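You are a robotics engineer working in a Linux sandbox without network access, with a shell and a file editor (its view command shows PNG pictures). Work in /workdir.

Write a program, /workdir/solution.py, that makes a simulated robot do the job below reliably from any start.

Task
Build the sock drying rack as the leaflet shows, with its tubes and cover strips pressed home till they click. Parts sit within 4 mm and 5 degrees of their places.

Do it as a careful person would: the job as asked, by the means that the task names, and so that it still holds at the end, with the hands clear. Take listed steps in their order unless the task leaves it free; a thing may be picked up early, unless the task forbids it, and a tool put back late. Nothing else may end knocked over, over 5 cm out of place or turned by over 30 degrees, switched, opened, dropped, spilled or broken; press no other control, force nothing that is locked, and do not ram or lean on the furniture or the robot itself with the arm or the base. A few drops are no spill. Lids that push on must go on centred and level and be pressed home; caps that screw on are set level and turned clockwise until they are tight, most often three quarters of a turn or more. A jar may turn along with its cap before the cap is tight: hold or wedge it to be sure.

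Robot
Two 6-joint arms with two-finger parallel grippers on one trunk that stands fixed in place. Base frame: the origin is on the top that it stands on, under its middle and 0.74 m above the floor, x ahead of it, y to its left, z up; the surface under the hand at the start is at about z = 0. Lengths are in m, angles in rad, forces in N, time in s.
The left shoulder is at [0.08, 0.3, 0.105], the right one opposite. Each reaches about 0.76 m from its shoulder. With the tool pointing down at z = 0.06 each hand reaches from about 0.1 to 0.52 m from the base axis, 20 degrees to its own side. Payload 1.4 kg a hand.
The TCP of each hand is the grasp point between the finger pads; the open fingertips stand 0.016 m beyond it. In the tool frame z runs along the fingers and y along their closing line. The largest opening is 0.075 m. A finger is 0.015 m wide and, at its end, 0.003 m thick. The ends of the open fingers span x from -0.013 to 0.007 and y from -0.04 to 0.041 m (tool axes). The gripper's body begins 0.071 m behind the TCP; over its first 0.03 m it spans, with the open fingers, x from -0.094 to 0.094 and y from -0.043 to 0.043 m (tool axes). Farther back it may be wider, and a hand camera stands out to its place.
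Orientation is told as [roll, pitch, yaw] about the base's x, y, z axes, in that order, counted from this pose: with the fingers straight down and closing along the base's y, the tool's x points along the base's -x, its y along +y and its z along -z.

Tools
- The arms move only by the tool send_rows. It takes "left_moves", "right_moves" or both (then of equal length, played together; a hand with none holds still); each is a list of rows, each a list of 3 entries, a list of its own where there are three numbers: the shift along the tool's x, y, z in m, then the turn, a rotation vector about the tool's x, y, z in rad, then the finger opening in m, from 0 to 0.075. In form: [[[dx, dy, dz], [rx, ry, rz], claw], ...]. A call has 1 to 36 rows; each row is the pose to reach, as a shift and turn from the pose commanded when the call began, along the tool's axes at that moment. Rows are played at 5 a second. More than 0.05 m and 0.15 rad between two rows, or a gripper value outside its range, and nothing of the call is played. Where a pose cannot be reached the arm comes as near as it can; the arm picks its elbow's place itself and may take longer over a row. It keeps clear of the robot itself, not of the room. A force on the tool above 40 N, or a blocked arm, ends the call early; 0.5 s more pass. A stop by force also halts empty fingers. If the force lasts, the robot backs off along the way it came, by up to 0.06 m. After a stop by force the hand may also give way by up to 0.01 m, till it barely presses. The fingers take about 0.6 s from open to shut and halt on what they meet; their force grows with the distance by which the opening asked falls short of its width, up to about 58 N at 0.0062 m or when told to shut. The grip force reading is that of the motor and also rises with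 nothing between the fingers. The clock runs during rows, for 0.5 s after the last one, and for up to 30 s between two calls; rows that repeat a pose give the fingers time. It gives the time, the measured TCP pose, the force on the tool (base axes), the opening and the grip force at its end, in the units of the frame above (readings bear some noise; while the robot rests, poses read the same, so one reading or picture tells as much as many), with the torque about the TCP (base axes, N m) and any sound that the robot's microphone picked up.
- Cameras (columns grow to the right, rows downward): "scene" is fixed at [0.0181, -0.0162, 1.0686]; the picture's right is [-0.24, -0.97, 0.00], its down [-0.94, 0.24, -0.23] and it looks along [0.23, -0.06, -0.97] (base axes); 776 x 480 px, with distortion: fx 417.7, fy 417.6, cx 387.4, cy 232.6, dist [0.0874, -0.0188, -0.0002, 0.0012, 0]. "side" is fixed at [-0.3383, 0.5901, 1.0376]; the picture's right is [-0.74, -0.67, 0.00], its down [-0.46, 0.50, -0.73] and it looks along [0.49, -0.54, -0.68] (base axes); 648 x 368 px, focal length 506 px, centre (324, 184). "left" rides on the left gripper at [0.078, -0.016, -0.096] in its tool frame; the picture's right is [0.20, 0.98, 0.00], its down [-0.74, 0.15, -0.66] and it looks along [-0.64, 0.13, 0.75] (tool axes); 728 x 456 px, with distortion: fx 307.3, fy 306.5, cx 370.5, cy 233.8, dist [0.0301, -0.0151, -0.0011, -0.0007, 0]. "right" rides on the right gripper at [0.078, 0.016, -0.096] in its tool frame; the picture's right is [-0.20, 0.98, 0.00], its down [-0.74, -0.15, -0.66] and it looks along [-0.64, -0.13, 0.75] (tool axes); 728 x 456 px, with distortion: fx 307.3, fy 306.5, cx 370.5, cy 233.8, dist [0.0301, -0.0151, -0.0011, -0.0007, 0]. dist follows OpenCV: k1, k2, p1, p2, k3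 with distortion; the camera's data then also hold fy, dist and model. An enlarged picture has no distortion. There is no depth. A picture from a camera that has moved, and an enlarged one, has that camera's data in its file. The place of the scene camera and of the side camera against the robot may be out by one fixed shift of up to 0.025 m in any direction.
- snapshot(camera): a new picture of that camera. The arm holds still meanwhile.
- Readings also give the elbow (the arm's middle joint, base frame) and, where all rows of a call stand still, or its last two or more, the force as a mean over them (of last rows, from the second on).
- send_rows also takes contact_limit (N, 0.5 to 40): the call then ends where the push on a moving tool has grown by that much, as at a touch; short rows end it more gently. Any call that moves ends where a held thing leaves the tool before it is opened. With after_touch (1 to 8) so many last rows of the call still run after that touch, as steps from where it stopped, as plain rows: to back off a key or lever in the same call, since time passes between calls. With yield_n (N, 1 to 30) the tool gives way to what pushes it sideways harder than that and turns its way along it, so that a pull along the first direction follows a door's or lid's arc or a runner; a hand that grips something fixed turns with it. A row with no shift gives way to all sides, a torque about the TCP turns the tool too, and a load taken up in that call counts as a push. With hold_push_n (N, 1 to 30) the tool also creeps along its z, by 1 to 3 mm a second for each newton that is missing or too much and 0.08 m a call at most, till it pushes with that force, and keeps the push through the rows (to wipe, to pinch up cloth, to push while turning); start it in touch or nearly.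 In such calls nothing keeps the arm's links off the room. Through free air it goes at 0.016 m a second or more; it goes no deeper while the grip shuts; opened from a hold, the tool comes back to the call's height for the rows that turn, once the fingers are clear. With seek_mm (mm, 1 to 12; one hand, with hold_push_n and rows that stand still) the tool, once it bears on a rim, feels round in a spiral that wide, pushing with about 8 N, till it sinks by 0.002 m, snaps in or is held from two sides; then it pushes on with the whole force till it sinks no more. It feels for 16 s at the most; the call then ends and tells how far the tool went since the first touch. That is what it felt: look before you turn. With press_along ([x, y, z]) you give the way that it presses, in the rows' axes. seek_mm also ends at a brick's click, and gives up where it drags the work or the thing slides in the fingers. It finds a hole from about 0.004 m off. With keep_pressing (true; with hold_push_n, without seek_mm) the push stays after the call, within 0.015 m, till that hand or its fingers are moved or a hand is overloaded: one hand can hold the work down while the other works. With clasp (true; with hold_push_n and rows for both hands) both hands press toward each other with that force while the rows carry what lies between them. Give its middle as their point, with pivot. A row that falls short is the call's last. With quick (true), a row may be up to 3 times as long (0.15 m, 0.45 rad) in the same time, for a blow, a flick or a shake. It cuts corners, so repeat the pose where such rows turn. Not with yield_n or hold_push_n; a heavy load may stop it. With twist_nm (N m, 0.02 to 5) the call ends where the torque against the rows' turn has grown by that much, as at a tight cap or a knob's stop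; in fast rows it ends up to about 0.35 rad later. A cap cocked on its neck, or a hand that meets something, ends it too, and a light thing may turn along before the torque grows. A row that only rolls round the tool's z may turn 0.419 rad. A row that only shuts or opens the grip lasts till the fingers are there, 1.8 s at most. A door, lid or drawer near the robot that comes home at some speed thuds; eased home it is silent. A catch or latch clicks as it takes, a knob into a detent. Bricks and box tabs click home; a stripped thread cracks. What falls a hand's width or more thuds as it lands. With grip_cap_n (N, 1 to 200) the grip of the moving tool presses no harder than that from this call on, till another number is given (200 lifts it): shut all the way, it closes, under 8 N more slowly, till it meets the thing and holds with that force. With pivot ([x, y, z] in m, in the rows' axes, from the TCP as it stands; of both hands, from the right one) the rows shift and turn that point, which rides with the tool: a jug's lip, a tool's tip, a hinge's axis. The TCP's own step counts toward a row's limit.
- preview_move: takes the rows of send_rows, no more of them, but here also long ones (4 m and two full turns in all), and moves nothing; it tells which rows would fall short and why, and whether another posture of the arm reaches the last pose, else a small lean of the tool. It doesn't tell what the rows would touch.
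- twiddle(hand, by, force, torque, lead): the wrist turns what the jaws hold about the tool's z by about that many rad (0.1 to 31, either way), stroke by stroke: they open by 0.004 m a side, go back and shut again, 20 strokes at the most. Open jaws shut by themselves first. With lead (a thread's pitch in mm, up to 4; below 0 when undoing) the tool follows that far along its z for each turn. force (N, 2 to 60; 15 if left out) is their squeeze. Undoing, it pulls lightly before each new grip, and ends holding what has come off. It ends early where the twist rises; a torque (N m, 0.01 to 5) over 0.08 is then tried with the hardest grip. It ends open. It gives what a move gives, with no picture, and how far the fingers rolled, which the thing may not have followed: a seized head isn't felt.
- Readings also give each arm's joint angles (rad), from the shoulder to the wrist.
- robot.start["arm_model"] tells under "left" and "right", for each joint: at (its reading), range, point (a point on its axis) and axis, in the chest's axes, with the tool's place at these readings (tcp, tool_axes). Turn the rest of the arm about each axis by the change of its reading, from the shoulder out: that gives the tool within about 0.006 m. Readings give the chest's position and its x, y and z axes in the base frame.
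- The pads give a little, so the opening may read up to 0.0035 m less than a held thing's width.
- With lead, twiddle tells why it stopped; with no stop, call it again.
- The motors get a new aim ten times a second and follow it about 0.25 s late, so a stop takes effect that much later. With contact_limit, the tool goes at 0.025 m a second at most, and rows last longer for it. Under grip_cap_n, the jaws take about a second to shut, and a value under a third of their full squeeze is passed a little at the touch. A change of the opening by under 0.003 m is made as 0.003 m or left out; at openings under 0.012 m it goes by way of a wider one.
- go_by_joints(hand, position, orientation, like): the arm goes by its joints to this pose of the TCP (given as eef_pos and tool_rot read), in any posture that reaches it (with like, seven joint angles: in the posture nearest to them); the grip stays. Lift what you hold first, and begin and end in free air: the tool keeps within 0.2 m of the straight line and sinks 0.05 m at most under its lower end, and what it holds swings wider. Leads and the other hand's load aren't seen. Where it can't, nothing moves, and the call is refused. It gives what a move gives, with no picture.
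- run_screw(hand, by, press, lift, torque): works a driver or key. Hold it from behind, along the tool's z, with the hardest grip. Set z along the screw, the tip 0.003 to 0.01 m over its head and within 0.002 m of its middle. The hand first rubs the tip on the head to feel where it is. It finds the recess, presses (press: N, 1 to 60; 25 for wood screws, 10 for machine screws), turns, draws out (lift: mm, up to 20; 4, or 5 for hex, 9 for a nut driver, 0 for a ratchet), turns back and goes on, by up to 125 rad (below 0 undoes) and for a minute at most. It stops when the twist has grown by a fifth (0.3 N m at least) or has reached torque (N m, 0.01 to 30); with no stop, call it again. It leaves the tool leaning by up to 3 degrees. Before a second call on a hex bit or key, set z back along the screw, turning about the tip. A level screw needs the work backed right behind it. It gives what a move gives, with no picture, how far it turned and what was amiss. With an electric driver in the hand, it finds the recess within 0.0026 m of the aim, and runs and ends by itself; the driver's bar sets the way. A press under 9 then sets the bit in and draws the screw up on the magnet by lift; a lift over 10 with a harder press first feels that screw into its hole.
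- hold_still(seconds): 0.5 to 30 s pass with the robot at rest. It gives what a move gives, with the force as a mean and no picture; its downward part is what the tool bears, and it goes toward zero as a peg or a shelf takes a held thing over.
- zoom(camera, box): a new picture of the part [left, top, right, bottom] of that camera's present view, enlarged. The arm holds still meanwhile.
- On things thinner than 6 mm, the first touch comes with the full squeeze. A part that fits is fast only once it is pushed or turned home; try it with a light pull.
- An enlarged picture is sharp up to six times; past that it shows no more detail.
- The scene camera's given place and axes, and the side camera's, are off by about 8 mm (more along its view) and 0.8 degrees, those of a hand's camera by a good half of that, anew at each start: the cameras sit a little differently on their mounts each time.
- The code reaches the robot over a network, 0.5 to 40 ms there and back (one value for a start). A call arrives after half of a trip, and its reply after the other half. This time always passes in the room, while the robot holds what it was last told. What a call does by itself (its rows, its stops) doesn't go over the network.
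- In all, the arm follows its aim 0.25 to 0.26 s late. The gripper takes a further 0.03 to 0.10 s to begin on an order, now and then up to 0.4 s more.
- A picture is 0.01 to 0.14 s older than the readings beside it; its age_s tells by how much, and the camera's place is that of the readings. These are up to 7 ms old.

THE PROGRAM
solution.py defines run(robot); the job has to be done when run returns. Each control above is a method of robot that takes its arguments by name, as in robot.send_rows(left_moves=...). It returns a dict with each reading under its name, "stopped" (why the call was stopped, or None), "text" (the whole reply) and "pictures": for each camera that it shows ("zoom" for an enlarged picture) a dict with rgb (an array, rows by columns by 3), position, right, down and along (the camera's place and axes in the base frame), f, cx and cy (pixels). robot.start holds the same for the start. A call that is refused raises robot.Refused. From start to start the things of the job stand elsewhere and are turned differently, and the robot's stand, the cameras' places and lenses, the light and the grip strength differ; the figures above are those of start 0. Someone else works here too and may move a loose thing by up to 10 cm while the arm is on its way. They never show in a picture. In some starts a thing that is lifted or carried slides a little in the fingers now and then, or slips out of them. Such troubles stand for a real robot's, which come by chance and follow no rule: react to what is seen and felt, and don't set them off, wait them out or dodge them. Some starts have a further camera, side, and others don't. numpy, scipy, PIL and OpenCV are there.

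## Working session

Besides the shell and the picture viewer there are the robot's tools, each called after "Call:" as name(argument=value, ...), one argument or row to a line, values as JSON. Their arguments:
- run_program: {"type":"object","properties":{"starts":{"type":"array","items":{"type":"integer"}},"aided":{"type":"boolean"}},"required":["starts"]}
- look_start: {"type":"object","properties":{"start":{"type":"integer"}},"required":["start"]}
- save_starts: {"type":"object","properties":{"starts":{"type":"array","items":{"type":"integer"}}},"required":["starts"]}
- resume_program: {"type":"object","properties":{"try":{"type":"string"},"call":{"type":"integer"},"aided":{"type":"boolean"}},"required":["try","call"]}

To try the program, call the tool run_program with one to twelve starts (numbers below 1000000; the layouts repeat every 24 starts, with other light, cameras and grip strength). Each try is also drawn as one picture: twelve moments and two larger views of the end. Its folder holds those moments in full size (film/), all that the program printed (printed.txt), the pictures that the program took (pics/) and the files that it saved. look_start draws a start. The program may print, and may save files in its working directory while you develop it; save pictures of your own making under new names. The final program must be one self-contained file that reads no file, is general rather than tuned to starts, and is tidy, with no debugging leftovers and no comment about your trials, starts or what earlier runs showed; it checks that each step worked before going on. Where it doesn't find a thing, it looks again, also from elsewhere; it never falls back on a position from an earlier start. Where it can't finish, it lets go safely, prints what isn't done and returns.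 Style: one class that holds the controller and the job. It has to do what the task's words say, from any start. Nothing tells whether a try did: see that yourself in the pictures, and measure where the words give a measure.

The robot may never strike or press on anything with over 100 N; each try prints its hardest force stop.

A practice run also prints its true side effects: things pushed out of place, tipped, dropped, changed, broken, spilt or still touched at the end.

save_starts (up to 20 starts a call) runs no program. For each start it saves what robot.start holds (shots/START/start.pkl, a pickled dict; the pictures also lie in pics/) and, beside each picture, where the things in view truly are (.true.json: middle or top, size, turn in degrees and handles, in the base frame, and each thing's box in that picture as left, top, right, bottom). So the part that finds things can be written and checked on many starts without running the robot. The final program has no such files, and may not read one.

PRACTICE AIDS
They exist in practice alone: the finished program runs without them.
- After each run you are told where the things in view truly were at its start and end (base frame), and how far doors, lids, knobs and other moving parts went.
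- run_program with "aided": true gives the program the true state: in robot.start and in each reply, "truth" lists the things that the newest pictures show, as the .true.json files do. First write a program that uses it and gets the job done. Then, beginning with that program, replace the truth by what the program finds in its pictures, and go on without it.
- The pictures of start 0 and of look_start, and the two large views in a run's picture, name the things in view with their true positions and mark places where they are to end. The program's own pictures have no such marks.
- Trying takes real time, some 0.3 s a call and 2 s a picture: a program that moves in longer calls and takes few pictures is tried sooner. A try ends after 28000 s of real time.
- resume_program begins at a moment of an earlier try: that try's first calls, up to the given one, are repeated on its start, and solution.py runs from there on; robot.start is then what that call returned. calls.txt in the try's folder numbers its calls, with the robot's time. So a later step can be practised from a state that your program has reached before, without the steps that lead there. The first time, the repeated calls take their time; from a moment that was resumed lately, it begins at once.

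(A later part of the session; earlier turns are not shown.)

```bash
cd /workdir && cat src/main.py
```

```text
# ---------------------------------------------------------------- the job

BAR_PATTERNS = {"base": (GREY, 0.01, 0.28, 0.21), "rail": (TEAL, 0.03, 0.215, 0.022),
                "strip": (YELLOW, 0.008, 0.215, 0.02), "rest": (WHITE, 0.024, 0.262, 0.009, NOTCHES),
                "holder": (WOOD, 0.022, 0.23, 0.062), "rod": (WHITE, 0.01, 0.262, 0.009),
                "tube": (GREY, 0.008, 0.16, 0.014)}
LYING = {"rod": shifted(0.007 * UP), "tube": shifted((-TUBE_LENGTH / 2, 0, TUBE_R)) @ turned(1, np.pi / 2)}
PARKING_YAWS = (2.3, 1.1, 0.0)
SHAKE = FRICTION * (1, 1, -1, 1, 1, 1)
PRESS_SPOTS = {"tube": [(0, 0, TUBE_LENGTH)], "strip": [(x, 0, STRIP_TOP) for x in (0, -0.08, 0.08, 0)]}
DETOUR = 4  # the cost of laying a part down to take it anew
SURVEYING = (-1.7, -0.7, 0.7, 0.7, -0.7, -1.9), (1.7, 1.0, 2.4, 1.45, 0.7, 1.9)  # ranges of postures
WATCHING = (-2.2, -0.8, 0.6, -0.3, -1.25, -1.95), (2.2, 1.2, 2.6, 1.48, 1.25, 1.95)
WIDEST_TURN = 2.0  # rad within one call, whose rotation vectors must stay well under half a turn


def play_of(thing, shift, turn):
    """How a resting thing may differ from where it is believed to be, given its looseness sideways."""
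    if thing.kind == "tube":
        return spread((shift / 2, shift / 2, 0.3), (1, 1, 0.01))
    if thing.kind == "rod":
        return spread((2 * shift, shift, 0.3), (0.01, 0.1, turn))
    if thing.parent:
        return spread((shift, shift, 0.3), (0.3, 0.1, turn))
    return spread((shift, shift, 0.05), (0.02, 0.02, turn))


def misplacement(part, pose):
    """How far a part's mating ends are from where they would be in a pose."""
    ends = HANDLING[part.kind].ends
    return apply(where(part), ends) - apply(pose, ends)


class RackBuilder:
    """Looks at the kit, calibrates the arms on it and puts the parts in one after the other."""

    def __init__(self, robot):
        self.robot = robot
        self.troubles = RuntimeError, ValueError, robot.Refused
        self.rng = np.random.default_rng(0)
        self.arms = [make_arm(hand, robot.start) for hand in ARM_FOOT]
        self.scene = make_thing("scene", camera_pose(robot.start["pictures"]["scene"]), play=spread((8, 8, 20), 0.8))
        for camera in [self.scene] + [arm.camera for arm in self.arms]:
            camera.table = table_colour(robot.start["pictures"][camera.kind])
            camera.view = make_view(robot.start["pictures"][camera.kind], camera)
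        self.body, self.room = make_thing("body", np.eye(4)), make_thing("room", np.eye(4))
        self.kit = make_kit()
        self.base = self.kit[0]
        self.seats = make_seats(self.base)
        self.things = []  # all whose place is known
        self.part, self.seat = self.base, None  # the part in work, and where it is going

    # ------------------------------------------------------------ moving

    def hear(self, reply):
        for arm in self.arms:
            if arm.hand + "_eef_pos" in reply:
                read_arm(arm, reply)
        self.part.clicks += len(re.findall(r"heard.*(snap|click)", reply["text"]))
        return reply

    def play(self, arm, postures, opening=None):
        """Sends the arm through the postures, one a row where the steps are short enough."""
        arm.opening = arm.opening if opening is None else opening
        if headroom(np.array(postures)).min() < -0.2:
            raise RuntimeError("a pose is out of reach")
        arm.watching = False
        postures = [arm.command, *np.clip(postures, Q_LOW, Q_HIGH)]
        path = np.array(sum(map(paced, postures, postures[1:]), []))
        while len(path):
            moves = twist(inv(link_frames(arm.command)[6]) @ link_frames(path[:36])[:, 6])
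            moves = moves[np.maximum.accumulate(np.linalg.norm(moves[:, 3:], axis=1)) < WIDEST_TURN]
            rows = [[move[:3].tolist(), move[3:].tolist(), float(arm.opening)] for move in moves]
            reply = self.hear(self.robot.send_rows(**{arm.hand + "_moves": rows}))
            short = re.search(r"out of reach.*?row (\d+).*", reply["text"])
            if reply["stopped"] or short:
                arm.command = arm.q if reply["stopped"] else path[max(int(short[1]) - 2, 0)]
                arm.in_step = False
                self.get_in_step(arm)
                raise RuntimeError(reply["stopped"] or short[0])
            arm.command, path = path[len(rows) - 1], path[len(rows):]
        return reply

    def get_in_step(self, arm):
        """Rows count from the commanded pose, which is uncertain after a stop; this sets it anew."""
        if not arm.in_step:
            T = shifted(ARM_FOOT[arm.hand]) @ link_frames(arm.q)[6]
            turn = Rotation.from_matrix((T @ TOOL_DOWN)[:3, :3]).as_euler("xyz")
            with contextlib.suppress(self.robot.Refused):
                reply = self.robot.go_by_joints(hand=arm.hand, position=T[:3, 3].tolist(), orientation=turn.tolist(),
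                                                like=arm.readings)
                arm.command, arm.in_step = arm.q, True
                self.hear(reply)

    def shake(self, arm, q, size):
        """Shakes the joints out of their friction, ever less."""
        swings = [q + SHAKE * swing * (-1) ** i for i, swing in enumerate(np.linspace(size, 0.7, 8))]
        self.play(arm, paced(arm.command, q) + list(np.repeat(swings, 2, axis=0)) + [q])

    def settle(self, arm, q, tries=1):
        """Brings the free arm to rest at q, and allows from then on for what it stays off its aim."""
        for _ in range(tries):
            self.shake(arm, q, 1.6)
            arm.command = q + 0.6 * np.clip(arm.q - q, -FRICTION, FRICTION)
            miss = twist(inv(link_frames(q)[6]) @ link_frames(arm.q)[6])
            if np.linalg.norm(miss / spread(1.5, 0.6)) < 1:
                break

    def glide(self, arm, T, step=0.012, within=np.inf):
        """Moves the tool straight to T, each joint's aim leading by its friction."""
        here = where(arm.tool)
        move = twist(inv(here) @ T)
        count = 2 + int(max(np.linalg.norm(move[:3]) / step, np.linalg.norm(move[3:]) / 0.06))
        path = easy_posture(arm, here @ untwist(np.outer(np.linspace(0, 1, count + 1)[1:], move)))
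        lead = FRICTION * np.tanh(np.diff([arm.q, *path], axis=0) * count / 0.004)
        reply = self.play(arm, list(path + lead) + [path[-1] + lead[-1]])
        for _ in range(3):
            if np.linalg.norm((where(arm.tool) - T)[:3, 3]) > within:
                reply = self.play(arm, [arm.command + 0.8 * (path[-1] - arm.q)] * 2)
        return reply

    def other(self, arm):
        return self.arms[arm is self.arms[0]]

    def obstacles(self, arm, but=None):
        things = [thing for thing in self.things if thing not in (arm.load, but)]
        return surroundings([self.body, self.room] + things, self.other(arm))

    def space_for(self, arm):
        """A function that gives the arm's clearance in any postures, with what it holds now."""
        obstacles = self.obstacles(arm)
        load = arm.load and load_beads(arm.load.kind, self.grasp_of(arm))
        gap = arm.gap if arm.load else arm.opening
        return lambda q: np.min([clearance(arm, q, gap, load, obstacles), guard_clearance(arm, q) - 0.01,
                                 (outreach(q) - 0.02) / 2], 0)

    def travel(self, arm, goal):
        """Goes to a posture by a way that keeps clear of everything."""
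        self.get_in_step(arm)
        route = headroom(goal) > 0 and find_route(arm.q, goal, self.space_for(arm), self.rng)
        if not route:
            raise RuntimeError("there is no free way for the arm")
        route[0] = arm.command
        self.play(arm, sum((paced(a, b, 0.03 if arm.load else 0.04) for a, b in zip(route, route[1:])), []) + [goal] * 2)

    def park(self, arm, yaw=PARKING_YAWS[0]):
        """Swings the arm aside; with a part in the hand, it waits over the place where it took that."""
        goal = arm.lifted if arm.load else np.array([yaw * np.sign(ARM_FOOT[arm.hand][1]), 0.15, 0.95, 1.4, 0, 0])
        if span(arm.command, goal) > 0.01:
            self.travel(arm, goal)

    def park_both(self, yaw=PARKING_YAWS[0]):
        first, second = sorted(self.arms, key=lambda arm: not arm.watching)
        with contextlib.suppress(RuntimeError):
            self.park(first, yaw)
        self.park(second, yaw)
        self.park(first, yaw)

    def rise(self, arm, height):
        """Takes the hand straight up toward a height, as far as it reaches."""
        poses = shifted(np.linspace(0, max(height - where(arm.tool)[2, 3], 0) * UP, 20)) @ where(arm.tool)
        reached = np.minimum.accumulate(headroom(easy_posture(arm, poses))) > -0.05
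        self.glide(arm, poses[max(reached.sum() - 1, 0)], 0.015)

    # ------------------------------------------------------------ looking

    def snapshot(self, camera):
        camera.view = make_view(self.hear(self.robot.snapshot(camera=camera.kind))["pictures"][camera.kind], camera)
        return camera.view

    def close_up(self, camera, things, margin=0.015):
        """An enlarged view of some things."""
        size = camera.view.size
        pixels = np.clip(project(camera.view, extent(things, margin))[0], 0, size)
        half = np.clip((np.ptp(pixels, axis=0) / size).max(), 1 / 6, 1) * size / 2
        middle = np.clip((pixels.min(0) + pixels.max(0)) / 2, half, size - half)
        box = np.clip([middle - half, middle + half], 0, size).ravel().tolist()
        return make_view(self.hear(self.robot.zoom(camera=camera.kind, box=box))["pictures"]["zoom"], camera)

    def occluders(self):
        return self.things + [thing for arm in self.arms for thing in [*arm.links.values(), *arm.fingers]]

    def of_kind(self, *kinds):
        return [thing for thing in self.things if thing.kind in kinds]

    def group_of(self, carrier):
        """A thing with all that it carries."""
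        return [thing for thing in self.kit if carrier in lineage(thing)]

    def lose(self, thing):
        """Forgets where a thing is."""
        group = self.group_of(thing)
        self.things = [other for other in self.things if other not in group]
        put(thing, where(thing), None, None)
        thing.seat, thing.clicks = None, 0

    def locate(self, thing):
        """Looks for a thing from above, and returns the close-up that shows it."""
        group, first = self.group_of(thing), not self.things
        for score, x, y, heading in match_bars(self.scene.view, *BAR_PATTERNS[thing.kind]):
            rivals = self.of_kind(thing.kind, "rest" if thing.kind == "holder" else None)
            if score < 0.25 or any(covers(other, (x, y, 0)) for other in rivals):
                continue
            thing.local = shifted((x, y, 0)) @ turned(2, heading) @ LYING.get(thing.kind, np.eye(4))
            for part in group:
                part.play = play_of(part, 3, 1.5) if part is thing else play_of(part, 0.5, 0.3)
            view, free = self.close_up(self.scene, group, 0.03), group + [self.scene] * first
            unfitted = [part.local for part in free]
            if thing.kind in ("rail", "strip", "holder"):
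                align([view], group, thing, self.occluders(), 2.5, x=35, y=12, yaw=18 if thing.kind == "holder" else 5)
            fit = fit_edges([view], group, free, self.occluders() + group, 12)
            share, count = support(fit)
            if share > 0.65 and count > 40 and (first or np.diag(covariance_of(fit, thing))[:2].max() < 1e-6):
                self.things += group
                return view
            for part, local in zip(free, unfitted):
                part.local = local
        return None

    def missing(self):
        return [thing for thing in self.kit if thing.parent is None and thing not in self.things]

    def survey(self):
        """Finds all things whose place is unknown; the first time, this also corrects the scene camera's pose."""
        for yaw in PARKING_YAWS:
            if not self.missing():
                break
            self.park_both(yaw)
            self.snapshot(self.scene)
            views = [view for view in map(self.locate, self.missing()) if view]
            if self.of_kind("base") and not self.of_kind("leaflet"):
                fit_edges(views, self.things, self.things + [self.scene], self.occluders(), 12)
                self.things.append(make_thing("leaflet", leaflet_pose(self.scene.view, where(self.base)[:3, 3])))

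    def inspect(self):
        """Checks from above that all things are where they are believed to be, and finds those that are not."""
        self.park_both()
        self.base.local, self.base.play = levelled(self.base.local), play_of(self.base, 0.01, 0.01)
        glance = fit_edges([self.snapshot(self.scene)], self.things, [self.base], self.occluders(), 2)
        for carrier in [thing for thing in self.kit if thing.parent is None and thing in self.things]:
            group = self.group_of(carrier)
            if carrier is self.base or any(self.gone(glance, [thing]) for thing in group):
                free = [thing for thing in group if not self.is_fixed(thing)]
                for thing in free:
                    thing.play = play_of(thing, 2, 1) if thing is carrier else play_of(thing, 1, 0.5)
                fit = fit_edges([self.close_up(self.scene, group)], group, free, self.occluders())
                for thing in [carrier] if self.gone(fit, group) else [t for t in free if t.parent and self.gone(fit, [t])]:
                    self.lose(thing)
        self.survey()
        for part in self.kit:
            if part.seat and not self.is_fixed(part) and np.abs(misplacement(part, where(part.seat))).max() > 0.003:
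                part.seat = None
                part.failures += 1

    def is_fixed(self, part):
        """Whether a part has clicked in or bears others."""
        later = list(itertools.dropwhile(part.kind.__ne__, self.seats))[1:]
        return bool(part.seat) and (part.clicks > 0 or any(other.seat for other in self.of_kind(*later)))

    def gone(self, fit, things):
        """Whether the things should show in a fit's pictures but do so in none."""
        shares = [share for share, count in (support(fit, things, view.camera) for view in fit.views) if count > 20]
        return bool(shares) and max(shares) < 0.5

    def look(self, arm, loose=(), subject=None, sliding=None):
        """Fits the tool, its load and the loose things to the hand's picture, and to close-ups of some things
        from above and from the other hand if that is watching."""
        arms = [arm] + [other for other in self.arms if other.watching]
        views = [self.snapshot(arm.camera)]
        if subject:
            views += [self.close_up(camera, subject) for camera in [self.scene] + [other.camera for other in arms[1:]]]
        for looking in arms:
            known = min(len(looking.sightings), 5)
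            looking.tool.play = spread((12, 7, 5, 4, 3, 2)[known], (3.5, 2, 1.2, 0.9, 0.7, 0.5)[known])
        marks = self.things if len(arm.sightings) > 2 or subject else self.of_kind("base", "rail", "strip")
< truncated lines 278-344 >
...for x, y in SOCKETS]
        marks += [apply(where(bar), (x, 0, 0.02)) for bar in self.of_kind("rail", "strip") for x in (-0.07, 0.07)]
        for least, distance in ((5, 0.5), (4, 0.55), (3, 0.6), (3, 0.7)):
            choices = self.viewpoints(arm, SURVEYING, np.array(marks), least, distance)
            if len(choices) > 25:
                break
        for _ in range(min(10, len(choices))):
            novelty = np.min([span(choices, q) for q, _, _ in arm.sightings] or [-span(choices, choices.mean(0))], 0)
            self.travel(arm, choices[novelty.argmax()])
            choices = np.delete(choices, novelty.argmax(), 0)
            self.look(arm)
            if len(arm.sightings) == 5:
                break
        self.park(arm)

    # ------------------------------------------------------------ choosing

    def visits(self, arm, part, pose, grasps, seating=False):
        """Costs and turns of the best visits by each grasp; after a failure, chance has a say in the choice."""
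        costs, turns = best_visits(arm, part.kind, pose, grasps, self.obstacles(arm, part), seating)
        return costs + self.rng.uniform(0, 2 * part.failures, len(costs)), turns

    def efforts(self, part, place):
        """What it costs each arm, by each grasp, to take a part where it is or to put it into a seat."""
        grasps = HANDLING[part.kind].grasps
        return np.array([self.visits(arm, part, where(place), grasps, place is not part)[0] for arm in self.arms])

    def best_turn(self, arm, part, pose, grasp, seating=False):
        cost, turn = self.visits(arm, part, pose, grasp[None], seating)
        if np.isinf(cost[0]):
            raise RuntimeError("the place is out of reach")
        return turn[0]

    def free_seats(self, kind):
        return [seat for seat in self.seats[kind] if not any(part.seat is seat for part in self.kit)]

    def bare_spots(self, part):
        """Some places on the bare table where a part can be laid down."""
        poses = shifted(self.rng.uniform((0.12, -0.6, 0), (0.48, 0.6, 0), (800, 3)))
        poses = poses @ turned(2, self.rng.uniform(0, np.pi, len(poses))) @ LYING.get(part.kind, np.eye(4))
        beads = load_beads(part.kind, inv(poses))
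        obstacles = obstacles_of([self.body] + [thing for thing in self.things if thing is not part])
        free = distance_to(obstacles, beads[..., :3], beads[..., 3]) > 0.03
        return [make_thing("seat", pose) for pose in poses[free & is_bare(self.scene.view, beads).all(1)][:12]]

    def choose(self, kind):
        """The next part of a kind to move: with which arm, by which grasp, and where to.
        If no grasp suits both its place and its seat, it is first laid down somewhere handier."""
        how, seats = HANDLING[kind], self.free_seats(kind)
        parts = [part for part in self.of_kind(kind) if not part.seat]
        if not parts:
            raise RuntimeError(f"a {kind} is nowhere to be seen")
        take = np.array([self.efforts(part, part) for part in parts]) + how.awkward
        give = np.array([self.efforts(parts[0], seat) for seat in seats])
        direct = np.minimum((take[:, None] + give).min((2, 3)), 1e3)
        cramped = [min(np.linalg.norm(where(seat)[:2, 3] - foot[:2]) for foot in ARM_FOOT.values()) for seat in seats]
        urgency = direct + 10 * ramp(np.array(cramped), 0.25, 0.05)  # what will hem an arm in comes last
        i, j = min(zip(*linear_sum_assignment(direct)), key=lambda pair: urgency[pair])
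        options = [(take[i] + give[j], seats[j])]
        for spot in self.bare_spots(parts[i]) if direct[i, j] > 2 * DETOUR and kind in ("rail", "strip") else ():
            via = self.efforts(parts[i], spot)
            options.append((take[i] + via + (via + give[j] + how.awkward).min() + DETOUR, spot))
        costs, seat = min(options, key=lambda option: option[0].min())
        side, grasp = np.unravel_index(costs.argmin(), costs.shape)
        return self.arms[side], parts[i], how.grasps[grasp], seat

    def destination(self, arm):
        """Where a part goes that is still held after a mishap: the oftener it failed, the sooner back down."""
        part = arm.load
        seats, spares = self.free_seats(part.kind), [part.origin]
        spares += self.bare_spots(part) if part.kind in ("rail", "strip") else []
        costs = [self.visits(arm, part, where(seat), self.grasp_of(arm)[None], True)[0][0]
                 + (seat in spares) * 20 * (1.7 - arm.failures) for seat in seats + spares]
        return (seats + spares)[np.argmin(costs)]

    # ------------------------------------------------------------ handling parts

    def grasp_of(self, arm):
        return inv(where(arm.load)) @ where(arm.tool)

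    def grips(self, arm, part):
        return -0.004 < arm.gap - HANDLING[part.kind].width < 0.003

    def take_hold(self, arm, part, grasp):
        """Notes that the part rides on the grip, a frame at the TCP whose x runs along the part."""
        x, _, z = np.ptp(HANDLING[part.kind].ends, axis=0) @ grasp[:3, :3]
        arm.load, arm.failures = part, 0
        arm.held_at = arm.grip.local = turned(1, np.arctan2(-z, x))
        put(part, where(arm.tool) @ inv(grasp), arm.grip, None)

    def pick(self, arm, part, grasp):
        turn = self.best_turn(arm, part, where(part), grasp)
        arm.opening = HANDLING[part.kind].opening
        ready = easy_posture(arm, stations(part.kind, where(part) @ turn @ grasp)[0])
        self.travel(arm, ready)
        self.settle(arm, ready)
        part.play, expected = play_of(part, 2, 1), where(part)
        fit = self.look(arm, [part], [part], None if part.parent else part)
        if self.gone(fit, [part]) or np.abs(misplacement(part, expected)).max() > 0.01:
            raise RuntimeError(f"the {part.kind} is no longer where it was")
        self.glide(arm, where(part) @ turn @ grasp, within=0.002)
        miss = twist(inv(where(part) @ turn @ grasp) @ where(arm.tool))
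        self.play(arm, [arm.q] * 3, 0)
        if not self.grips(arm, part):
            raise RuntimeError(f"the fingers missed the {part.kind}")
        part.origin = make_thing("seat", part.local, part.parent)
        self.take_hold(arm, part, grasp @ untwist(miss * (1, 0, 1, 0, 1, 0)))
        above = stations(part.kind, where(arm.tool))[3]
        arm.lifted = easy_posture(arm, above)
        self.glide(arm, above)

    def look_at_work(self, arm, seat, sliding=None):
        """Looks at the part in work together with its seat and what bears that."""
        bearers = lineage(seat)[1:]
        around = self.group_of(bearers[-1]) if bearers else []
        for thing in bearers:
            thing.local = thing.seat.local if thing.seat else levelled(thing.local)
            thing.play = play_of(thing, 0.3, 0.2) if thing.parent else play_of(thing, 1.5, 0.7)
        loose = bearers + [self.part] * (arm.load is None and not self.part.clicks)
        fit = self.look(arm, loose, around + [self.part], sliding)
        if self.gone(fit, around) or self.gone(fit, [self.part]):
            raise RuntimeError(f"the {self.part.kind} or its seat is not where it should be")

    def line_up(self, arm, seat, turn):
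        """Brings the held part to hover exactly over its seat."""
        part = arm.load
        self.look_at_work(arm, seat, arm.grip)
        for attempt in range(6):
            hover = shifted((HANDLING[part.kind].depth + HOVER) * UP) @ where(seat) @ turn
            self.settle(arm, posture(arm, hover @ self.grasp_of(arm)))
            self.look_at_work(arm, seat, arm.grip)
            off = np.linalg.norm(misplacement(part, where(seat) @ turn)[:, :2], axis=1).max()
            if off < (0.0008 if part.kind == "strip" else 0.0012) + 0.0001 * attempt or not seat.parent:
                break

    def press(self, arm, T, point, force):
        q = posture(arm, T)
        slant = SLANTS[press_costs(arm, q[None]).argmin()]
        aim = np.clip(q + press_offset(arm, q, point, force, slant), Q_LOW, Q_HIGH)
        return self.play(arm, paced(arm.command, aim, 0.008) + [aim] * 2)

    def press_home(self, arm, part, T, point):
        """Presses ever harder till the part clicks, then eases off."""
        for force in PRESSES:
            if not part.clicks and (arm.load is None or self.grips(arm, part)):
                with contextlib.suppress(RuntimeError):
                    self.press(arm, T, point, force)
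        self.play(arm, paced(arm.command, posture(arm, T), 0.015))

    def insert(self, arm, seat, turn):
        """Lowers the lined-up part, with a wiggle if it catches on a rim, and tells whether it went in."""
        part, depth = arm.load, HANDLING[arm.load.kind].depth
        T = where(seat) @ turn @ self.grasp_of(arm)
        rest = max(depth - 0.01, 0)
        entered = shifted(rest * UP) @ T

        def height():
            return misplacement(part, where(seat) @ turn)[:, 2].max()

        self.glide(arm, entered, 0.006)
        if height() > rest + 0.004:
            self.shake(arm, posture(arm, entered), 1.3)
            self.press(arm, entered, entered[:3, 3], 6)
            if height() > rest + 0.006:
                return False
        self.glide(arm, T, 0.006)
        self.press(arm, T, T[:3, 3], 6)
        if not part.clicks:
            self.look_at_work(arm, seat)
        return part.clicks or (height() < (0.014 if part.kind == "tube" else 0.003 + 0.15 * depth)
                               and np.abs(misplacement(part, where(seat) @ turn)[:, :2]).max() < 0.005)

    def release(self, arm, seat):
        """Lets go of the held part in a seat and takes the hand away."""
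        part = arm.load
        self.play(arm, paced(arm.command, arm.q, 0.015))
        self.play(arm, [arm.q] * 2, HANDLING[part.kind].opening)
        put(part, where(seat), seat.parent and lineage(seat)[-1], play_of(part, 2, 1) + spread((0, 0, 2), (0, 1, 0)))
        arm.load, part.seat = None, seat if seat in self.seats[part.kind] else None
        self.glide(arm, stations(part.kind, where(arm.tool))[0])

    def place(self, arm, seat):
        part = arm.load
        turn = self.best_turn(arm, part, where(seat), self.grasp_of(arm), True)
        self.travel(arm, easy_posture(arm, stations(part.kind, where(seat) @ turn @ self.grasp_of(arm))[3]))
        self.post_watcher(arm, seat)
        for _ in range(3):
            self.line_up(arm, seat, turn)
            if self.insert(arm, seat, turn):
                break
            self.glide(arm, shifted((HANDLING[part.kind].depth + 0.01) * UP) @ where(arm.tool))
        else:
            raise RuntimeError(f"the {part.kind} does not go in")
        if seat in self.seats["tube"]:
            self.press_home(arm, part, where(seat) @ turn @ self.grasp_of(arm), where(seat)[:3, 3])
        self.release(arm, seat)
        if not part.clicks:
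            self.look_at_work(arm, seat)
        if seat in self.seats["rail"]:
            cover = self.seats["strip"][self.seats["rail"].index(seat)]
            put(cover, where(part) @ shifted(RAIL_TOP * UP), part, None)

    def press_with_fingertips(self, part):
        """Presses on a seated part, at one spot after the other, till it clicks."""
        how = HANDLING["spot"]
        for spot in PRESS_SPOTS[part.kind]:
            point = apply(where(part), spot)
            visits = [best_visits(arm, "spot", shifted(point), how.grasps, self.obstacles(arm, part), True)
                      for arm in self.arms]
            costs = np.array([cost + how.awkward for cost, _ in visits])
            if part.clicks or np.isinf(costs.min()):
                continue
            costs += self.rng.uniform(0, part.failures, costs.shape)
            side, grasp = np.unravel_index(costs.argmin(), costs.shape)
            arm, touch = self.arms[side], visits[side][1][grasp] @ how.grasps[grasp]
            self.park(self.other(arm))
            arm.opening = 0
            self.travel(arm, easy_posture(arm, stations("spot", shifted(point) @ touch)[3]))
            self.look_at_work(arm, part.seat)
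            point = apply(where(part), spot)
            _, T, hover, above = stations("spot", shifted(point) @ touch)
            self.settle(arm, posture(arm, hover), 3)
            self.glide(arm, T, 0.006)
            self.press_home(arm, part, T, point)
            self.glide(arm, above)
        if not part.clicks:
            raise RuntimeError(f"the {part.kind} does not click")

    # ------------------------------------------------------------ the whole job

    def recover(self, arm):
        """After a mishap: finds out whether the hand still holds its part, and takes it out of the work."""
        part = arm.load
        arm.failures += 1
        if part and part.clicks:
            self.release(arm, self.seat)
        elif part:
            self.play(arm, [arm.q] * 2)
            if not self.grips(arm, part):
                arm.load = None
                self.lose(part)
        if self.space_for(arm)(arm.q[None])[0] < 0.03:
            self.play(arm, [arm.q] * 2, None if arm.load else min(arm.gap + 0.015, max(arm.opening, 0.042)))
            self.rise(arm, where(arm.tool)[2, 3] + 0.05)

    def unfinished(self):
        """The parts that are not home yet, in the leaflet's order."""
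        return [part for kind in self.seats for part in self.kit
                if part.kind == kind and not (part.seat and (part.clicks or kind not in PRESS_SPOTS))]

    def advance(self):
        """Takes the next step."""
        kind = self.unfinished()[0].kind
        waiting = [part for part in self.unfinished() if part.kind == kind and part.seat]
        loaded = [arm for arm in self.arms if arm.load]
        if loaded:
            self.seat = self.destination(loaded[0])
            self.place(loaded[0], self.seat)
        elif waiting:
            self.part = waiting[0]
            self.press_with_fingertips(self.part)
        else:
            arm, self.part, grasp, self.seat = self.choose(kind)
            self.pick(arm, self.part, grasp)
            self.place(arm, self.seat)

    def assemble(self):
        while self.part.failures < 5:
            try:
                self.inspect()
                if not self.unfinished():
                    break
                self.advance()
            except self.troubles as trouble:
                print(trouble)
                self.part.failures += 1
                for arm in self.arms:
                    with contextlib.suppress(*self.troubles):
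                        self.recover(arm)

    def build(self):
        for arm in self.arms:
            self.rise(arm, 0.3)
        self.survey()
        for arm in self.arms:
            self.calibrate(arm)
        self.body.local = shifted(np.mean([arm.errors[12:15] for arm in self.arms], 0))
        self.assemble()
        print("not done:", [part.kind for part in self.unfinished()])


def run(robot):
    RackBuilder(robot).build()
```

```bash
cd /workdir && sed -n 268,348p src/main.py
```

```text
        """Fits the tool, its load and the loose things to the hand's picture, and to close-ups of some things
        from above and from the other hand if that is watching."""
        arms = [arm] + [other for other in self.arms if other.watching]
        views = [self.snapshot(arm.camera)]
        if subject:
            views += [self.close_up(camera, subject) for camera in [self.scene] + [other.camera for other in arms[1:]]]
        for looking in arms:
            known = min(len(looking.sightings), 5)
            looking.tool.play = spread((12, 7, 5, 4, 3, 2)[known], (3.5, 2, 1.2, 0.9, 0.7, 0.5)[known])
        marks = self.things if len(arm.sightings) > 2 or subject else self.of_kind("base", "rail", "strip")
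        free, occluders = [looking.tool for looking in arms] + list(loose), self.occluders()
        if arm.load:
            arm.grip.local = arm.held_at
            free.append(arm.grip)
        believed = [thing.local for thing in free]
        fit = fit_edges(views, marks, free, occluders, 9 if len(arm.sightings) > 3 else 14)
        if sliding and self.has_slid(views, arm, sliding):
            for thing, local in zip(free, believed):
                thing.local = thing.local if thing is sliding else local
            arm.held_at = arm.grip.local
            fit = fit_edges(views, marks, free, occluders)
        for looking in arms:
            self.learn(looking, fit)
        return fit

    def has_slid(self, views, arm, thing):
        """Searches farther than a fit reaches, for a part that has slid in the fingers or on the table."""
        part, across = (arm.load, {"z": 12, "pitch": 15}) if arm.load else (thing, {"y": 12, "yaw": 5})
        return any([align(views, [part], thing, self.occluders(), 1, **limits) for limits in (across, {"x": 40})])

    def learn(self, arm, fit):
        """Improves the arm's calibration by where a fit has shown its tool to be."""
        share, count = support(fit, [thing for thing in self.things if thing is not arm.load], arm.camera)
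        covariance = covariance_of(fit, arm.tool)
        if share > 0.65 and count > 40 and np.all(np.diag(covariance) < (0.4 * arm.tool.play) ** 2):
            arm.sightings.append((arm.q, where(arm.tool), covariance))
            arm.errors = fit_arm_errors(arm.hand, arm.sightings)
        reckoned = true_frames(arm.hand, arm.errors, arm.q)[6]
        arm.bias = inv(reckoned) @ where(arm.tool) if share > 0.5 else np.eye(4)
        arm.tool.local = reckoned @ arm.bias

    def viewpoints(self, arm, ranges, points, least, distance):
        """Free postures in which the hand's camera sees at least so many of the points within that distance."""
        q = self.rng.uniform(*ranges, (30000, 6))
        eyes = true_frames(arm.hand, arm.errors, q)[:, 6] @ arm.camera.local
        x, y, z = np.moveaxis((points - eyes[:, None, :3, 3]) @ eyes[:, :3, :3], -1, 0)
        seen = (np.abs(x) < z) & (y > -0.62 * z) & (y < 0.5 * np.abs(x) - 0.15 * z) & (x * x + y * y + z * z < distance ** 2)
        q = np.vstack([q[(seen.sum(1) >= least) & (eyes[:, 2, 3] > 0.15)][:800], arm.q])
        apart = distance_to(self.obstacles(arm), *arm_beads(arm, q, arm.opening))
        return q[:-1][((apart > (0.045 if arm.sightings else 0.06)) & (self.space_for(arm)(q) > 0.02))[:-1]]

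    def post_watcher(self, arm, seat):
        """Brings the other hand to where its camera sees the held part and its seat from the side."""
        watcher, beads = self.other(arm), HANDLING[arm.load.kind].beads[:, :3]
        points = np.vstack([apply(where(thing), beads) for thing in (arm.load, seat)])
        points = points[points[:, 2] < points[:, 2].min() + 0.13]
        watcher.opening = 0.075
        for least in (len(points), len(points) // 2, len(points) // 4):
            q = self.viewpoints(watcher, WATCHING, points, least, 0.8)
            if len(q) > 5:
                break
        eyes = (true_frames(watcher.hand, watcher.errors, q)[:, 6] @ watcher.camera.local)[:, :3, 3]
        sight = eyes - points.mean(0)
        merit = (0.1 + np.abs(unit(sight) @ where(arm.tool)[:3, 1])) / (0.4 + np.linalg.norm(sight, axis=1))
        best = np.argsort(-merit)[:50]
        screens = [thing for thing in self.things if thing is not arm.load] + [*arm.links.values(), *arm.fingers]
        shown = [np.mean(cast(screens, eye, points)[0] > np.linalg.norm(points - eye, axis=1) - 0.02) for eye in eyes[best]]
        for i in best[np.argsort(-merit[best] * np.square(shown))[:3]]:
            with contextlib.suppress(RuntimeError):
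                self.travel(watcher, q[i])
                watcher.watching = True
                break

    def calibrate(self, arm):
        """Learns where the camera sits on the hand, then the arm's errors from views of the kit."""
        fit_edges([arm.camera.view], arm.fingers, [arm.camera], arm.fingers, 12)
        marks = [apply(where(self.base), (x, y, SOCKET_TOP)) for x, y in SOCKETS]
        marks += [apply(where(bar), (x, 0, 0.02)) for bar in self.of_kind("rail", "strip") for x in (-0.07, 0.07)]
        for least, distance in ((5, 0.5), (4, 0.55), (3, 0.6), (3, 0.7)):
            choices = self.viewpoints(arm, SURVEYING, np.array(marks), least, distance)
            if len(choices) > 25:
```

```bash
cd /workdir && cat src/vision.py
```

```text
# ---------------------------------------------------------------- seeing

def ramp(x, low, high):
    return np.clip((x - low) / (high - low), 0, 1)


def table_colour(picture):
    """The colour that the wooden top has in this camera."""
    pixels = picture["rgb"][::4, ::4].reshape(-1, 3) + 1.0
    red, warm = np.log(pixels[:, 0] / pixels[:, 1]), np.log(pixels[:, 1] / pixels[:, 2])
    wooden = (red > 0.12) & (red < 0.48) & (warm > 0.2) & (warm < 0.65)
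    pixels = pixels[wooden] if wooden.sum() > 50 else pixels
    return np.median(pixels[pixels[:, 1] >= np.percentile(pixels[:, 1], 40)], 0)


def likeness(rgb, colour):
    """How much pixels, given relative to the table's colour, look like a material (0 to 1)."""
    log = np.log(np.maximum(rgb, 1e-3))
    green, warm, light = log[..., 1] - log[..., 0], log[..., 1] - log[..., 2], log[..., 1]
    if colour == TEAL:
        return ramp(green + 0.5 * warm, 0.16, 0.34) * ramp(green, 0.15, 0.25)
    if colour == YELLOW:
        return ramp(warm + 0.4 * light, 0.18, 0.36) * ramp(warm, 0.05, 0.15) * ramp(green, -0.4, -0.3)
    if colour == WHITE:
        lit = ramp(light - 1.5 * warm, 0.25, 0.55) * ramp(warm, 0.02, -0.08)
        return np.maximum(lit, 0.5 * ramp(green - warm, 0.2, 0.35) * ramp(light, -0.6, -0.3)) * ramp(green, 0.45, 0.35)
    if colour == WOOD:
        return ramp(light + 3 * green, -0.4, -0.7) * ramp(green, 0.05, -0.03) * ramp(green, -0.55, -0.4)
    if colour == DARK:
        return ramp(light, -0.3, -0.55) * ramp(green, 0.5, 0.35)
    if colour == GREY:
        return ramp(green - warm, 0.22, 0.4) * ramp(light, 0.35, 0.15)
    return 1 - np.maximum(likeness(rgb, TEAL), likeness(rgb, YELLOW))


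def make_view(picture, camera):
    """A picture, prepared for fitting, with the camera (a thing) that took it."""
    rgb = cv2.GaussianBlur(picture["rgb"].astype(np.float32), (0, 0), 0.8)
    return SimpleNamespace(camera=camera, rgb=(rgb + 8) / (np.float32(camera.table) + 8),
                           size=np.array(rgb.shape[1::-1]), centre=np.array([picture["cx"], picture["cy"]]),
                           focal=np.array([picture["f"], picture.get("fy", picture["f"])]),
                           lens=np.asarray(picture.get("dist", np.zeros(5)), float))


def project(view, points):
    """Pixels and depths of world points."""
    local = apply(inv(where(view.camera)), points)
    depth = local[..., 2]
    x, y = np.moveaxis(local[..., :2], -1, 0) / np.maximum(depth, 1e-3)
    k1, k2, p1, p2, k3 = view.lens
    r2 = np.minimum(x * x + y * y, 2.5)
    gain = 1 + r2 * (k1 + r2 * (k2 + r2 * k3)) + 2 * np.clip(p1 * y + p2 * x, -0.01, 0.01)
    return np.stack([x * gain + p2 * r2, y * gain + p1 * r2], -1) * view.focal + view.centre, depth


def in_picture(view, pixels, depth):
    return (depth > 0.02) & np.all((pixels > 3) & (pixels < view.size - 4), axis=-1)


def colours_at(view, pixels):
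    return cv2.remap(view.rgb, pixels.astype(np.float32), None, cv2.INTER_LINEAR, borderMode=cv2.BORDER_REPLICATE)


def cast(things, eye, targets):
    """Distance to, and colour of, what the rays from the eye through the targets meet first."""
    rays = unit(targets - eye)
    reach, colour = np.full(len(rays), np.inf), np.full(len(rays), UNSEEN)
    for thing in things:
        T = where(thing)
        local_eye, local_rays = apply(inv(T), eye), rays @ T[:3, :3]
        for solid in thing.shape.solids:
            way = solid.centre - local_eye
            outside = way @ way - solid.radius ** 2
            near = np.flatnonzero(local_rays @ way > (np.sqrt(outside) if outside > 0 else -np.inf))
            if len(near):
                slope = local_rays[near] @ solid.planes[:, :3].T
                slope[np.abs(slope) < 1e-9] = 1e-9
                cut = -(solid.planes @ np.r_[local_eye, 1]) / slope
                entry, leave = np.where(slope < 0, cut, -np.inf).max(1), np.where(slope > 0, cut, np.inf).min(1)
                first = (entry > 0) & (entry < leave) & (entry < reach[near])
                reach[near[first]], colour[near[first]] = entry[first], solid.colour
    return reach, colour


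def keep_samples(group, which):
    for name in ("points", "tangents", "across", "colours", "outline"):
        setattr(group, name, getattr(group, name)[which])
    return group


def edges_in_picture(view, thing):
    """The group of a thing's edge samples that fall into a view, in the thing's frame."""
    rows = thing.shape.edges
    points, tangents, radii = rows[:, :3], rows[:, 3:6], rows[:, 6:7]
    eye = apply(inv(where(thing)), where(view.camera)[:3, 3])
    across = unit(np.cross(tangents, points - eye))
    toward = np.cross(tangents, across)
    lean = np.clip(np.abs(radii) / np.maximum(np.sum((eye - points) * toward, 1, keepdims=True), 1e-6), 0, 1)
    points = points + radii * np.sqrt(1 - lean ** 2) * across + np.abs(radii) * lean * toward
    group = SimpleNamespace(view=view, thing=thing, points=points, tangents=tangents, across=across,
                            colours=rows[:, 7].astype(int), outline=np.zeros(len(rows), bool))
    return keep_samples(group, in_picture(view, *project(view, apply(where(thing), points))))


def visible_edges(view, things, occluders):
    """Groups of edge samples that nothing hides; `outline` marks those that border another colour."""
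    eye = where(view.camera)[:3, 3]
    groups = [g for g in (edges_in_picture(view, thing) for thing in things) if len(g.points)]
    if not groups:
        return []
    targets = []
    for g in groups:
        T = where(g.thing)
        gap = np.maximum(0.0008, 1.5 * np.linalg.norm(apply(T, g.points) - eye, axis=1) / view.focal[0])[:, None]
        targets.append(np.stack([apply(T, g.points + k * gap * g.across) for k in (0, -1, 1)], 1))
    cuts = np.cumsum([len(t) for t in targets])[:-1]
    hits = [np.split(column.reshape(-1, 3), cuts) for column in cast(occluders, eye, np.vstack(targets).reshape(-1, 3))]
    for g, target, reach, colour in zip(groups, targets, *hits):
        ahead = np.linalg.norm(target[:, :1] - eye, axis=2) - reach
        own = colour[:, 1:] == g.colours[:, None]
        hidden = (ahead[:, 0] > 0.0015) | np.any(~own & (ahead[:, 1:] > 0.004), axis=1)
        g.outline = own[:, 0] != own[:, 1]
        g.across = np.where(own[:, :1], g.across, -g.across)
        keep_samples(g, ~hidden & own.any(1))
    return [g for g in groups if len(g.points)]


def locate_samples(g):
    """Projects a group's samples; their normals point out of the thing."""
    g.world = apply(where(g.thing), g.points)
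    steps = apply(where(g.thing), g.points + 1e-4 * np.array([g.tangents, g.across]))
    g.pixels, depth = project(g.view, g.world)
    g.depth = np.maximum(depth, 0.01)
    tangent, outward = project(g.view, steps)[0] - g.pixels
    normals = unit(tangent)[:, ::-1] * [1, -1]
    g.normals = normals * np.where(np.sum(normals * outward, 1) < 0, -1, 1)[:, None]
    g.noise = np.hypot(0.4, 0.00015 * g.view.focal[0] / g.depth)


def sample_slopes(g, free):
    """Pixels by which each sample moves along its normal per small motion of each free thing."""
    camera = where(g.view.camera)
    local = apply(inv(camera), g.world)
    slope = np.c_[g.normals, -np.sum(g.normals * local[:, :2], 1) / g.depth]
    slope = slope * (g.view.focal[0] / g.depth)[:, None] @ camera[:3, :3].T
    J = np.zeros((len(local), 6 * len(free)))
    seen, seeing = lineage(g.thing), lineage(g.view.camera)
    for i, thing in enumerate(free):
        sign = (thing in seen) - (thing in seeing)
        if sign:
            T = where(thing)
            J[:, 6 * i:6 * i + 6] = sign * np.c_[slope @ T[:3, :3], np.cross(g.world - T[:3, 3], slope) @ T[:3, :3]]
    return J


def match_samples(g, reach):
    """Finds each sample's edge in the picture, within `reach` pixels along its normal."""
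    step = np.maximum(reach / 11, 0.7)[:, None]
    offsets = np.arange(-14, 15) * step
    rgb = colours_at(g.view, g.pixels[:, None] + offsets[..., None] * g.normals[:, None])
    change = np.linalg.norm(rgb[:, 2:] - rgb[:, :-2], axis=2)
    before, peak, after = change[:, 1:-3], change[:, 2:-2], change[:, 3:-1]
    contrast = peak / (0.3 + rgb[:, 3:-3].mean(2))
    like = np.ones(offsets.shape)
    for colour in np.unique(g.colours):
        like[g.colours == colour] = likeness(rgb[g.colours == colour], colour)
    inner, outer = like[:, :-6], like[:, 6:]
    distinct = (g.colours != STEEL)[:, None]
    fitting = np.where(g.outline[:, None], inner * (1 - 0.9 * distinct * outer), np.maximum(inner, outer))
    offsets = offsets[:, 3:-3]
    score = fitting * contrast / (contrast + 0.08) * (contrast > 0.035) * (peak >= before) * (peak > after)
    score *= np.exp(-0.7 * (offsets / reach[:, None]) ** 2) * (np.abs(offsets) <= reach[:, None])
    best = np.arange(len(score)), score.argmax(1)
    bend = np.minimum(before[best] - 2 * peak[best] + after[best], -1e-6)
    g.miss = offsets[best] + np.clip(0.5 * (before[best] - after[best]) / bend, -0.5, 0.5) * step[:, 0]
    g.found = score[best] > 0.12


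def fit_edges(views, things, free, occluders, rounds=9):
    """Moves the free things, within their play, till the edges of `things` match the views."""
    priors = np.array([thing.local for thing in free])
    play = np.concatenate([thing.play for thing in free])
    for k, share in enumerate(np.r_[np.geomspace(2.5, 0.1, rounds - 2), 0, 0]):
        if k % 3 == 0 or k == rounds - 2:
            groups = [g for view in views for g in visible_edges(view, things, occluders)]
        rows = [np.zeros((0, len(play) + 1))]
        for g in groups:
            locate_samples(g)
            J = sample_slopes(g, free)
            doubt = np.minimum(share * np.linalg.norm(J * play, axis=1), 90)
            match_samples(g, np.maximum(doubt, 6 * g.noise))
            close = doubt * g.depth / g.view.focal[0] < 0.002
            noise = np.hypot(g.noise, doubt / 6) * np.where(g.outline, 1, 1.5)
            rows.append((np.c_[J, g.miss] / noise[:, None])[g.found & (g.outline | close)])
        rows = np.vstack(rows)
        J, miss = rows[:, :-1], rows[:, -1]
        drift = twist(inv(priors) @ np.array([thing.local for thing in free])).ravel()
        step = np.zeros(len(play))
        for _ in range(5):
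            weight = 0.2 / (1 + ((miss - J @ step) / 2.5) ** 2) ** 2
            information = (J.T * weight) @ J + np.diag(play ** -2.0)
            step = np.linalg.solve(information, J.T @ (weight * miss) - drift / play ** 2)
        for thing, motion in zip(free, step.reshape(-1, 6)):
            thing.local = thing.local @ untwist(motion)
    return SimpleNamespace(views=views, groups=groups, free=free, covariance=inv(information))


def support(fit, things=None, camera=None):
    """The share of the outline samples that lie on an edge of the picture, and their count."""
    hits = [g.found[g.outline] for g in fit.groups
            if (things is None or g.thing in things) and (camera is None or camera is g.view.camera)]
    hits = np.concatenate(hits + [np.zeros(0, bool)])
    return hits.sum() / max(len(hits), 1), len(hits)


def covariance_of(fit, thing):
    i = 6 * fit.free.index(thing)
    return fit.covariance[i:i + 6, i:i + 6]


def depth_map(view, things, cell):
    """The depth of the nearest of the things in and around each square of `cell` pixels."""
    pixels = np.float32(np.mgrid[:view.size[0]:cell, :view.size[1]:cell].T + cell / 2)
    rays = cv2.undistortPoints(((pixels - view.centre) / view.focal).reshape(-1, 1, 2), np.eye(3), view.lens)
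    rays, camera = np.c_[rays[:, 0], np.ones(len(rays))], where(view.camera)
    depth = cast(things, camera[:3, 3], apply(camera, rays))[0] / np.linalg.norm(rays, axis=1)
    return cv2.erode(np.minimum(depth, 9).reshape(pixels.shape[:2]), np.ones((3, 3)))


def align(views, things, mover, occluders, step, x=0, y=0, z=0, pitch=0, yaw=0):
    """Gives `mover` that motion, out to so many millimetres and degrees, which lays the most of the things'
    outline on borders of their colour. Tells whether any was clearly better than none."""
    steps = spread(step, 0.6 * step)
    counts = np.round(spread((x, y, z), (0, pitch, yaw)) / steps)
    grid = np.stack(np.meshgrid(*[np.arange(-count, count + 1) for count in counts]), -1).reshape(-1, 6) * steps
    moves = where(mover) @ untwist(grid) @ inv(where(mover))
    lengthwise = not counts[1:].any()
    score = -2.5 * grid.any(1) - np.linalg.norm(grid / spread(20, 10), axis=1)
    for view in views:
        ahead = depth_map(view, [thing for thing in occluders if thing not in things], 4)
        for g in (keep_samples(g, g.outline | lengthwise) for g in visible_edges(view, things, things) if g.outline.any()):
            sides = apply(where(g.thing), np.vstack([g.points + side * steps[0] * g.across for side in (-0.8, 0.8)]))
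            pixels, depth = project(view, sides @ moves[:, :3, :3].transpose(0, 2, 1) + moves[:, None, :3, 3])
            cells = np.clip(pixels, 0, view.size - 1).astype(int) // 4
            shown = in_picture(view, pixels, depth) & (depth < ahead[cells[..., 1], cells[..., 0]] + 0.004)
            inner, outer = np.split(colours_at(view, pixels), 2, axis=1)
            contrast = np.sum((inner - outer) ** 2, 2) / (0.3 + (inner + outer).mean(2) / 2) ** 2
            like = np.maximum(likeness(inner, g.colours[0]), likeness(outer, g.colours[0]) * ~g.outline)
            evidence = like * contrast / (contrast + 0.02) - np.where(g.outline, 0.25, 0.1)
            idle = lengthwise & (np.abs(g.tangents @ (inv(where(g.thing)) @ where(mover))[:3, 0]) > 0.99)
            score += evidence * shown[:, :len(g.points)] @ np.where(idle, 0.2, 1)
    mover.local = mover.local @ untwist(grid[score.argmax()])
    return grid[score.argmax()].any()


MAP_STEP = 0.0025
MAP_X, MAP_Y = np.arange(-0.12, 0.8, MAP_STEP), np.arange(-1.05, 1.05, MAP_STEP)


def top_map(view, height):
    """The picture as seen from straight above on a level plane, and which cells it covers."""
    x, y = np.meshgrid(MAP_X, MAP_Y, indexing="ij")
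    pixels, depth = project(view, np.stack([x, y, np.full_like(x, height)], -1))
    return colours_at(view, pixels), in_picture(view, pixels, depth)


def is_bare(view, points):
    """Whether the table shows, with nothing on it, around each of the points."""
    rgb, covered = top_map(view, 0)
    hue = np.abs(np.diff(np.log(rgb), axis=2)).max(2)
    bare = cv2.erode(np.uint8(covered & (hue < 0.14) & (rgb[..., 1] > 0.4)), np.ones((13, 13), np.uint8))
    return bare[np.searchsorted(MAP_X, points[..., 0]), np.searchsorted(MAP_Y, points[..., 1])] > 0


def match_bars(view, colour, height, length, width, rows=(0,), count=6):
    """The likeliest places (score, x, y, heading) for parallel bars of one colour lying level."""
    rgb, covered = top_map(view, height)
    like = np.float32(likeness(rgb, colour) * covered)
    half = int(np.hypot(length / 2, width / 2 + max(rows)) / MAP_STEP) + 6
    dx, dy = np.mgrid[-half:half + 1, -half:half + 1] * MAP_STEP
    best, headings = np.full(like.shape, -1, np.float32), np.zeros(like.shape)
    for heading in np.radians(np.arange(0, 180, 3.0)):
        u, v = dx * np.cos(heading) + dy * np.sin(heading), dy * np.cos(heading) - dx * np.sin(heading)
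        beside = np.min([np.abs(v - row) for row in rows], 0) - width / 2
        beyond = np.abs(u) - length / 2
        out = np.maximum(beside, beyond)
        inside = ramp(out, 0.001, -0.001)
        border = ramp(out, 0.001, 0.004) * (out < 0.012) * np.where(beside < 0, 4, 1)
        score = cv2.filter2D(like, -1, np.float32(inside / inside.sum() - border / border.sum()),
                             borderType=cv2.BORDER_CONSTANT)
        headings[score > best] = heading
        best = np.maximum(best, score)
    places = []
    for _ in range(count):
        i, j = np.unravel_index(best.argmax(), best.shape)
        places.append((best[i, j], MAP_X[i], MAP_Y[j], headings[i, j]))
        dx, dy, heading = MAP_X[:, None] - MAP_X[i], MAP_Y - MAP_Y[j], headings[i, j]
        best[(np.abs(dx * np.cos(heading) + dy * np.sin(heading)) < 0.7 * length)
             & (np.abs(dy * np.cos(heading) - dx * np.sin(heading)) < 0.8 * width + 0.006)] = -1
    return places


def leaflet_pose(view, base_centre):
    """Where the leaflet stands behind the base: a wide pale patch with bare wood in front of it and beside it."""
    rgb, covered = top_map(view, 0.01)
    pale = np.float32(np.where(covered, np.maximum(likeness(rgb, GREY), likeness(rgb, WHITE)), 0.5))
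    behind, beside = np.mgrid[-24:25, -100:101] * MAP_STEP
    inside = (behind >= 0) & (np.abs(beside) < 0.215)
    around = (behind > -0.025) & ~inside
    score = cv2.filter2D(pale, -1, np.float32(inside / inside.sum() - around / around.sum()))
    score[(MAP_X[:, None] < base_centre[0] + 0.1) | (np.abs(MAP_Y - base_centre[1]) > 0.3)] = -1
    i, j = np.unravel_index(score.argmax(), score.shape)
    return shifted((MAP_X[i] - 0.015, MAP_Y[j], 0)) @ turned(2, -np.pi / 2)
```

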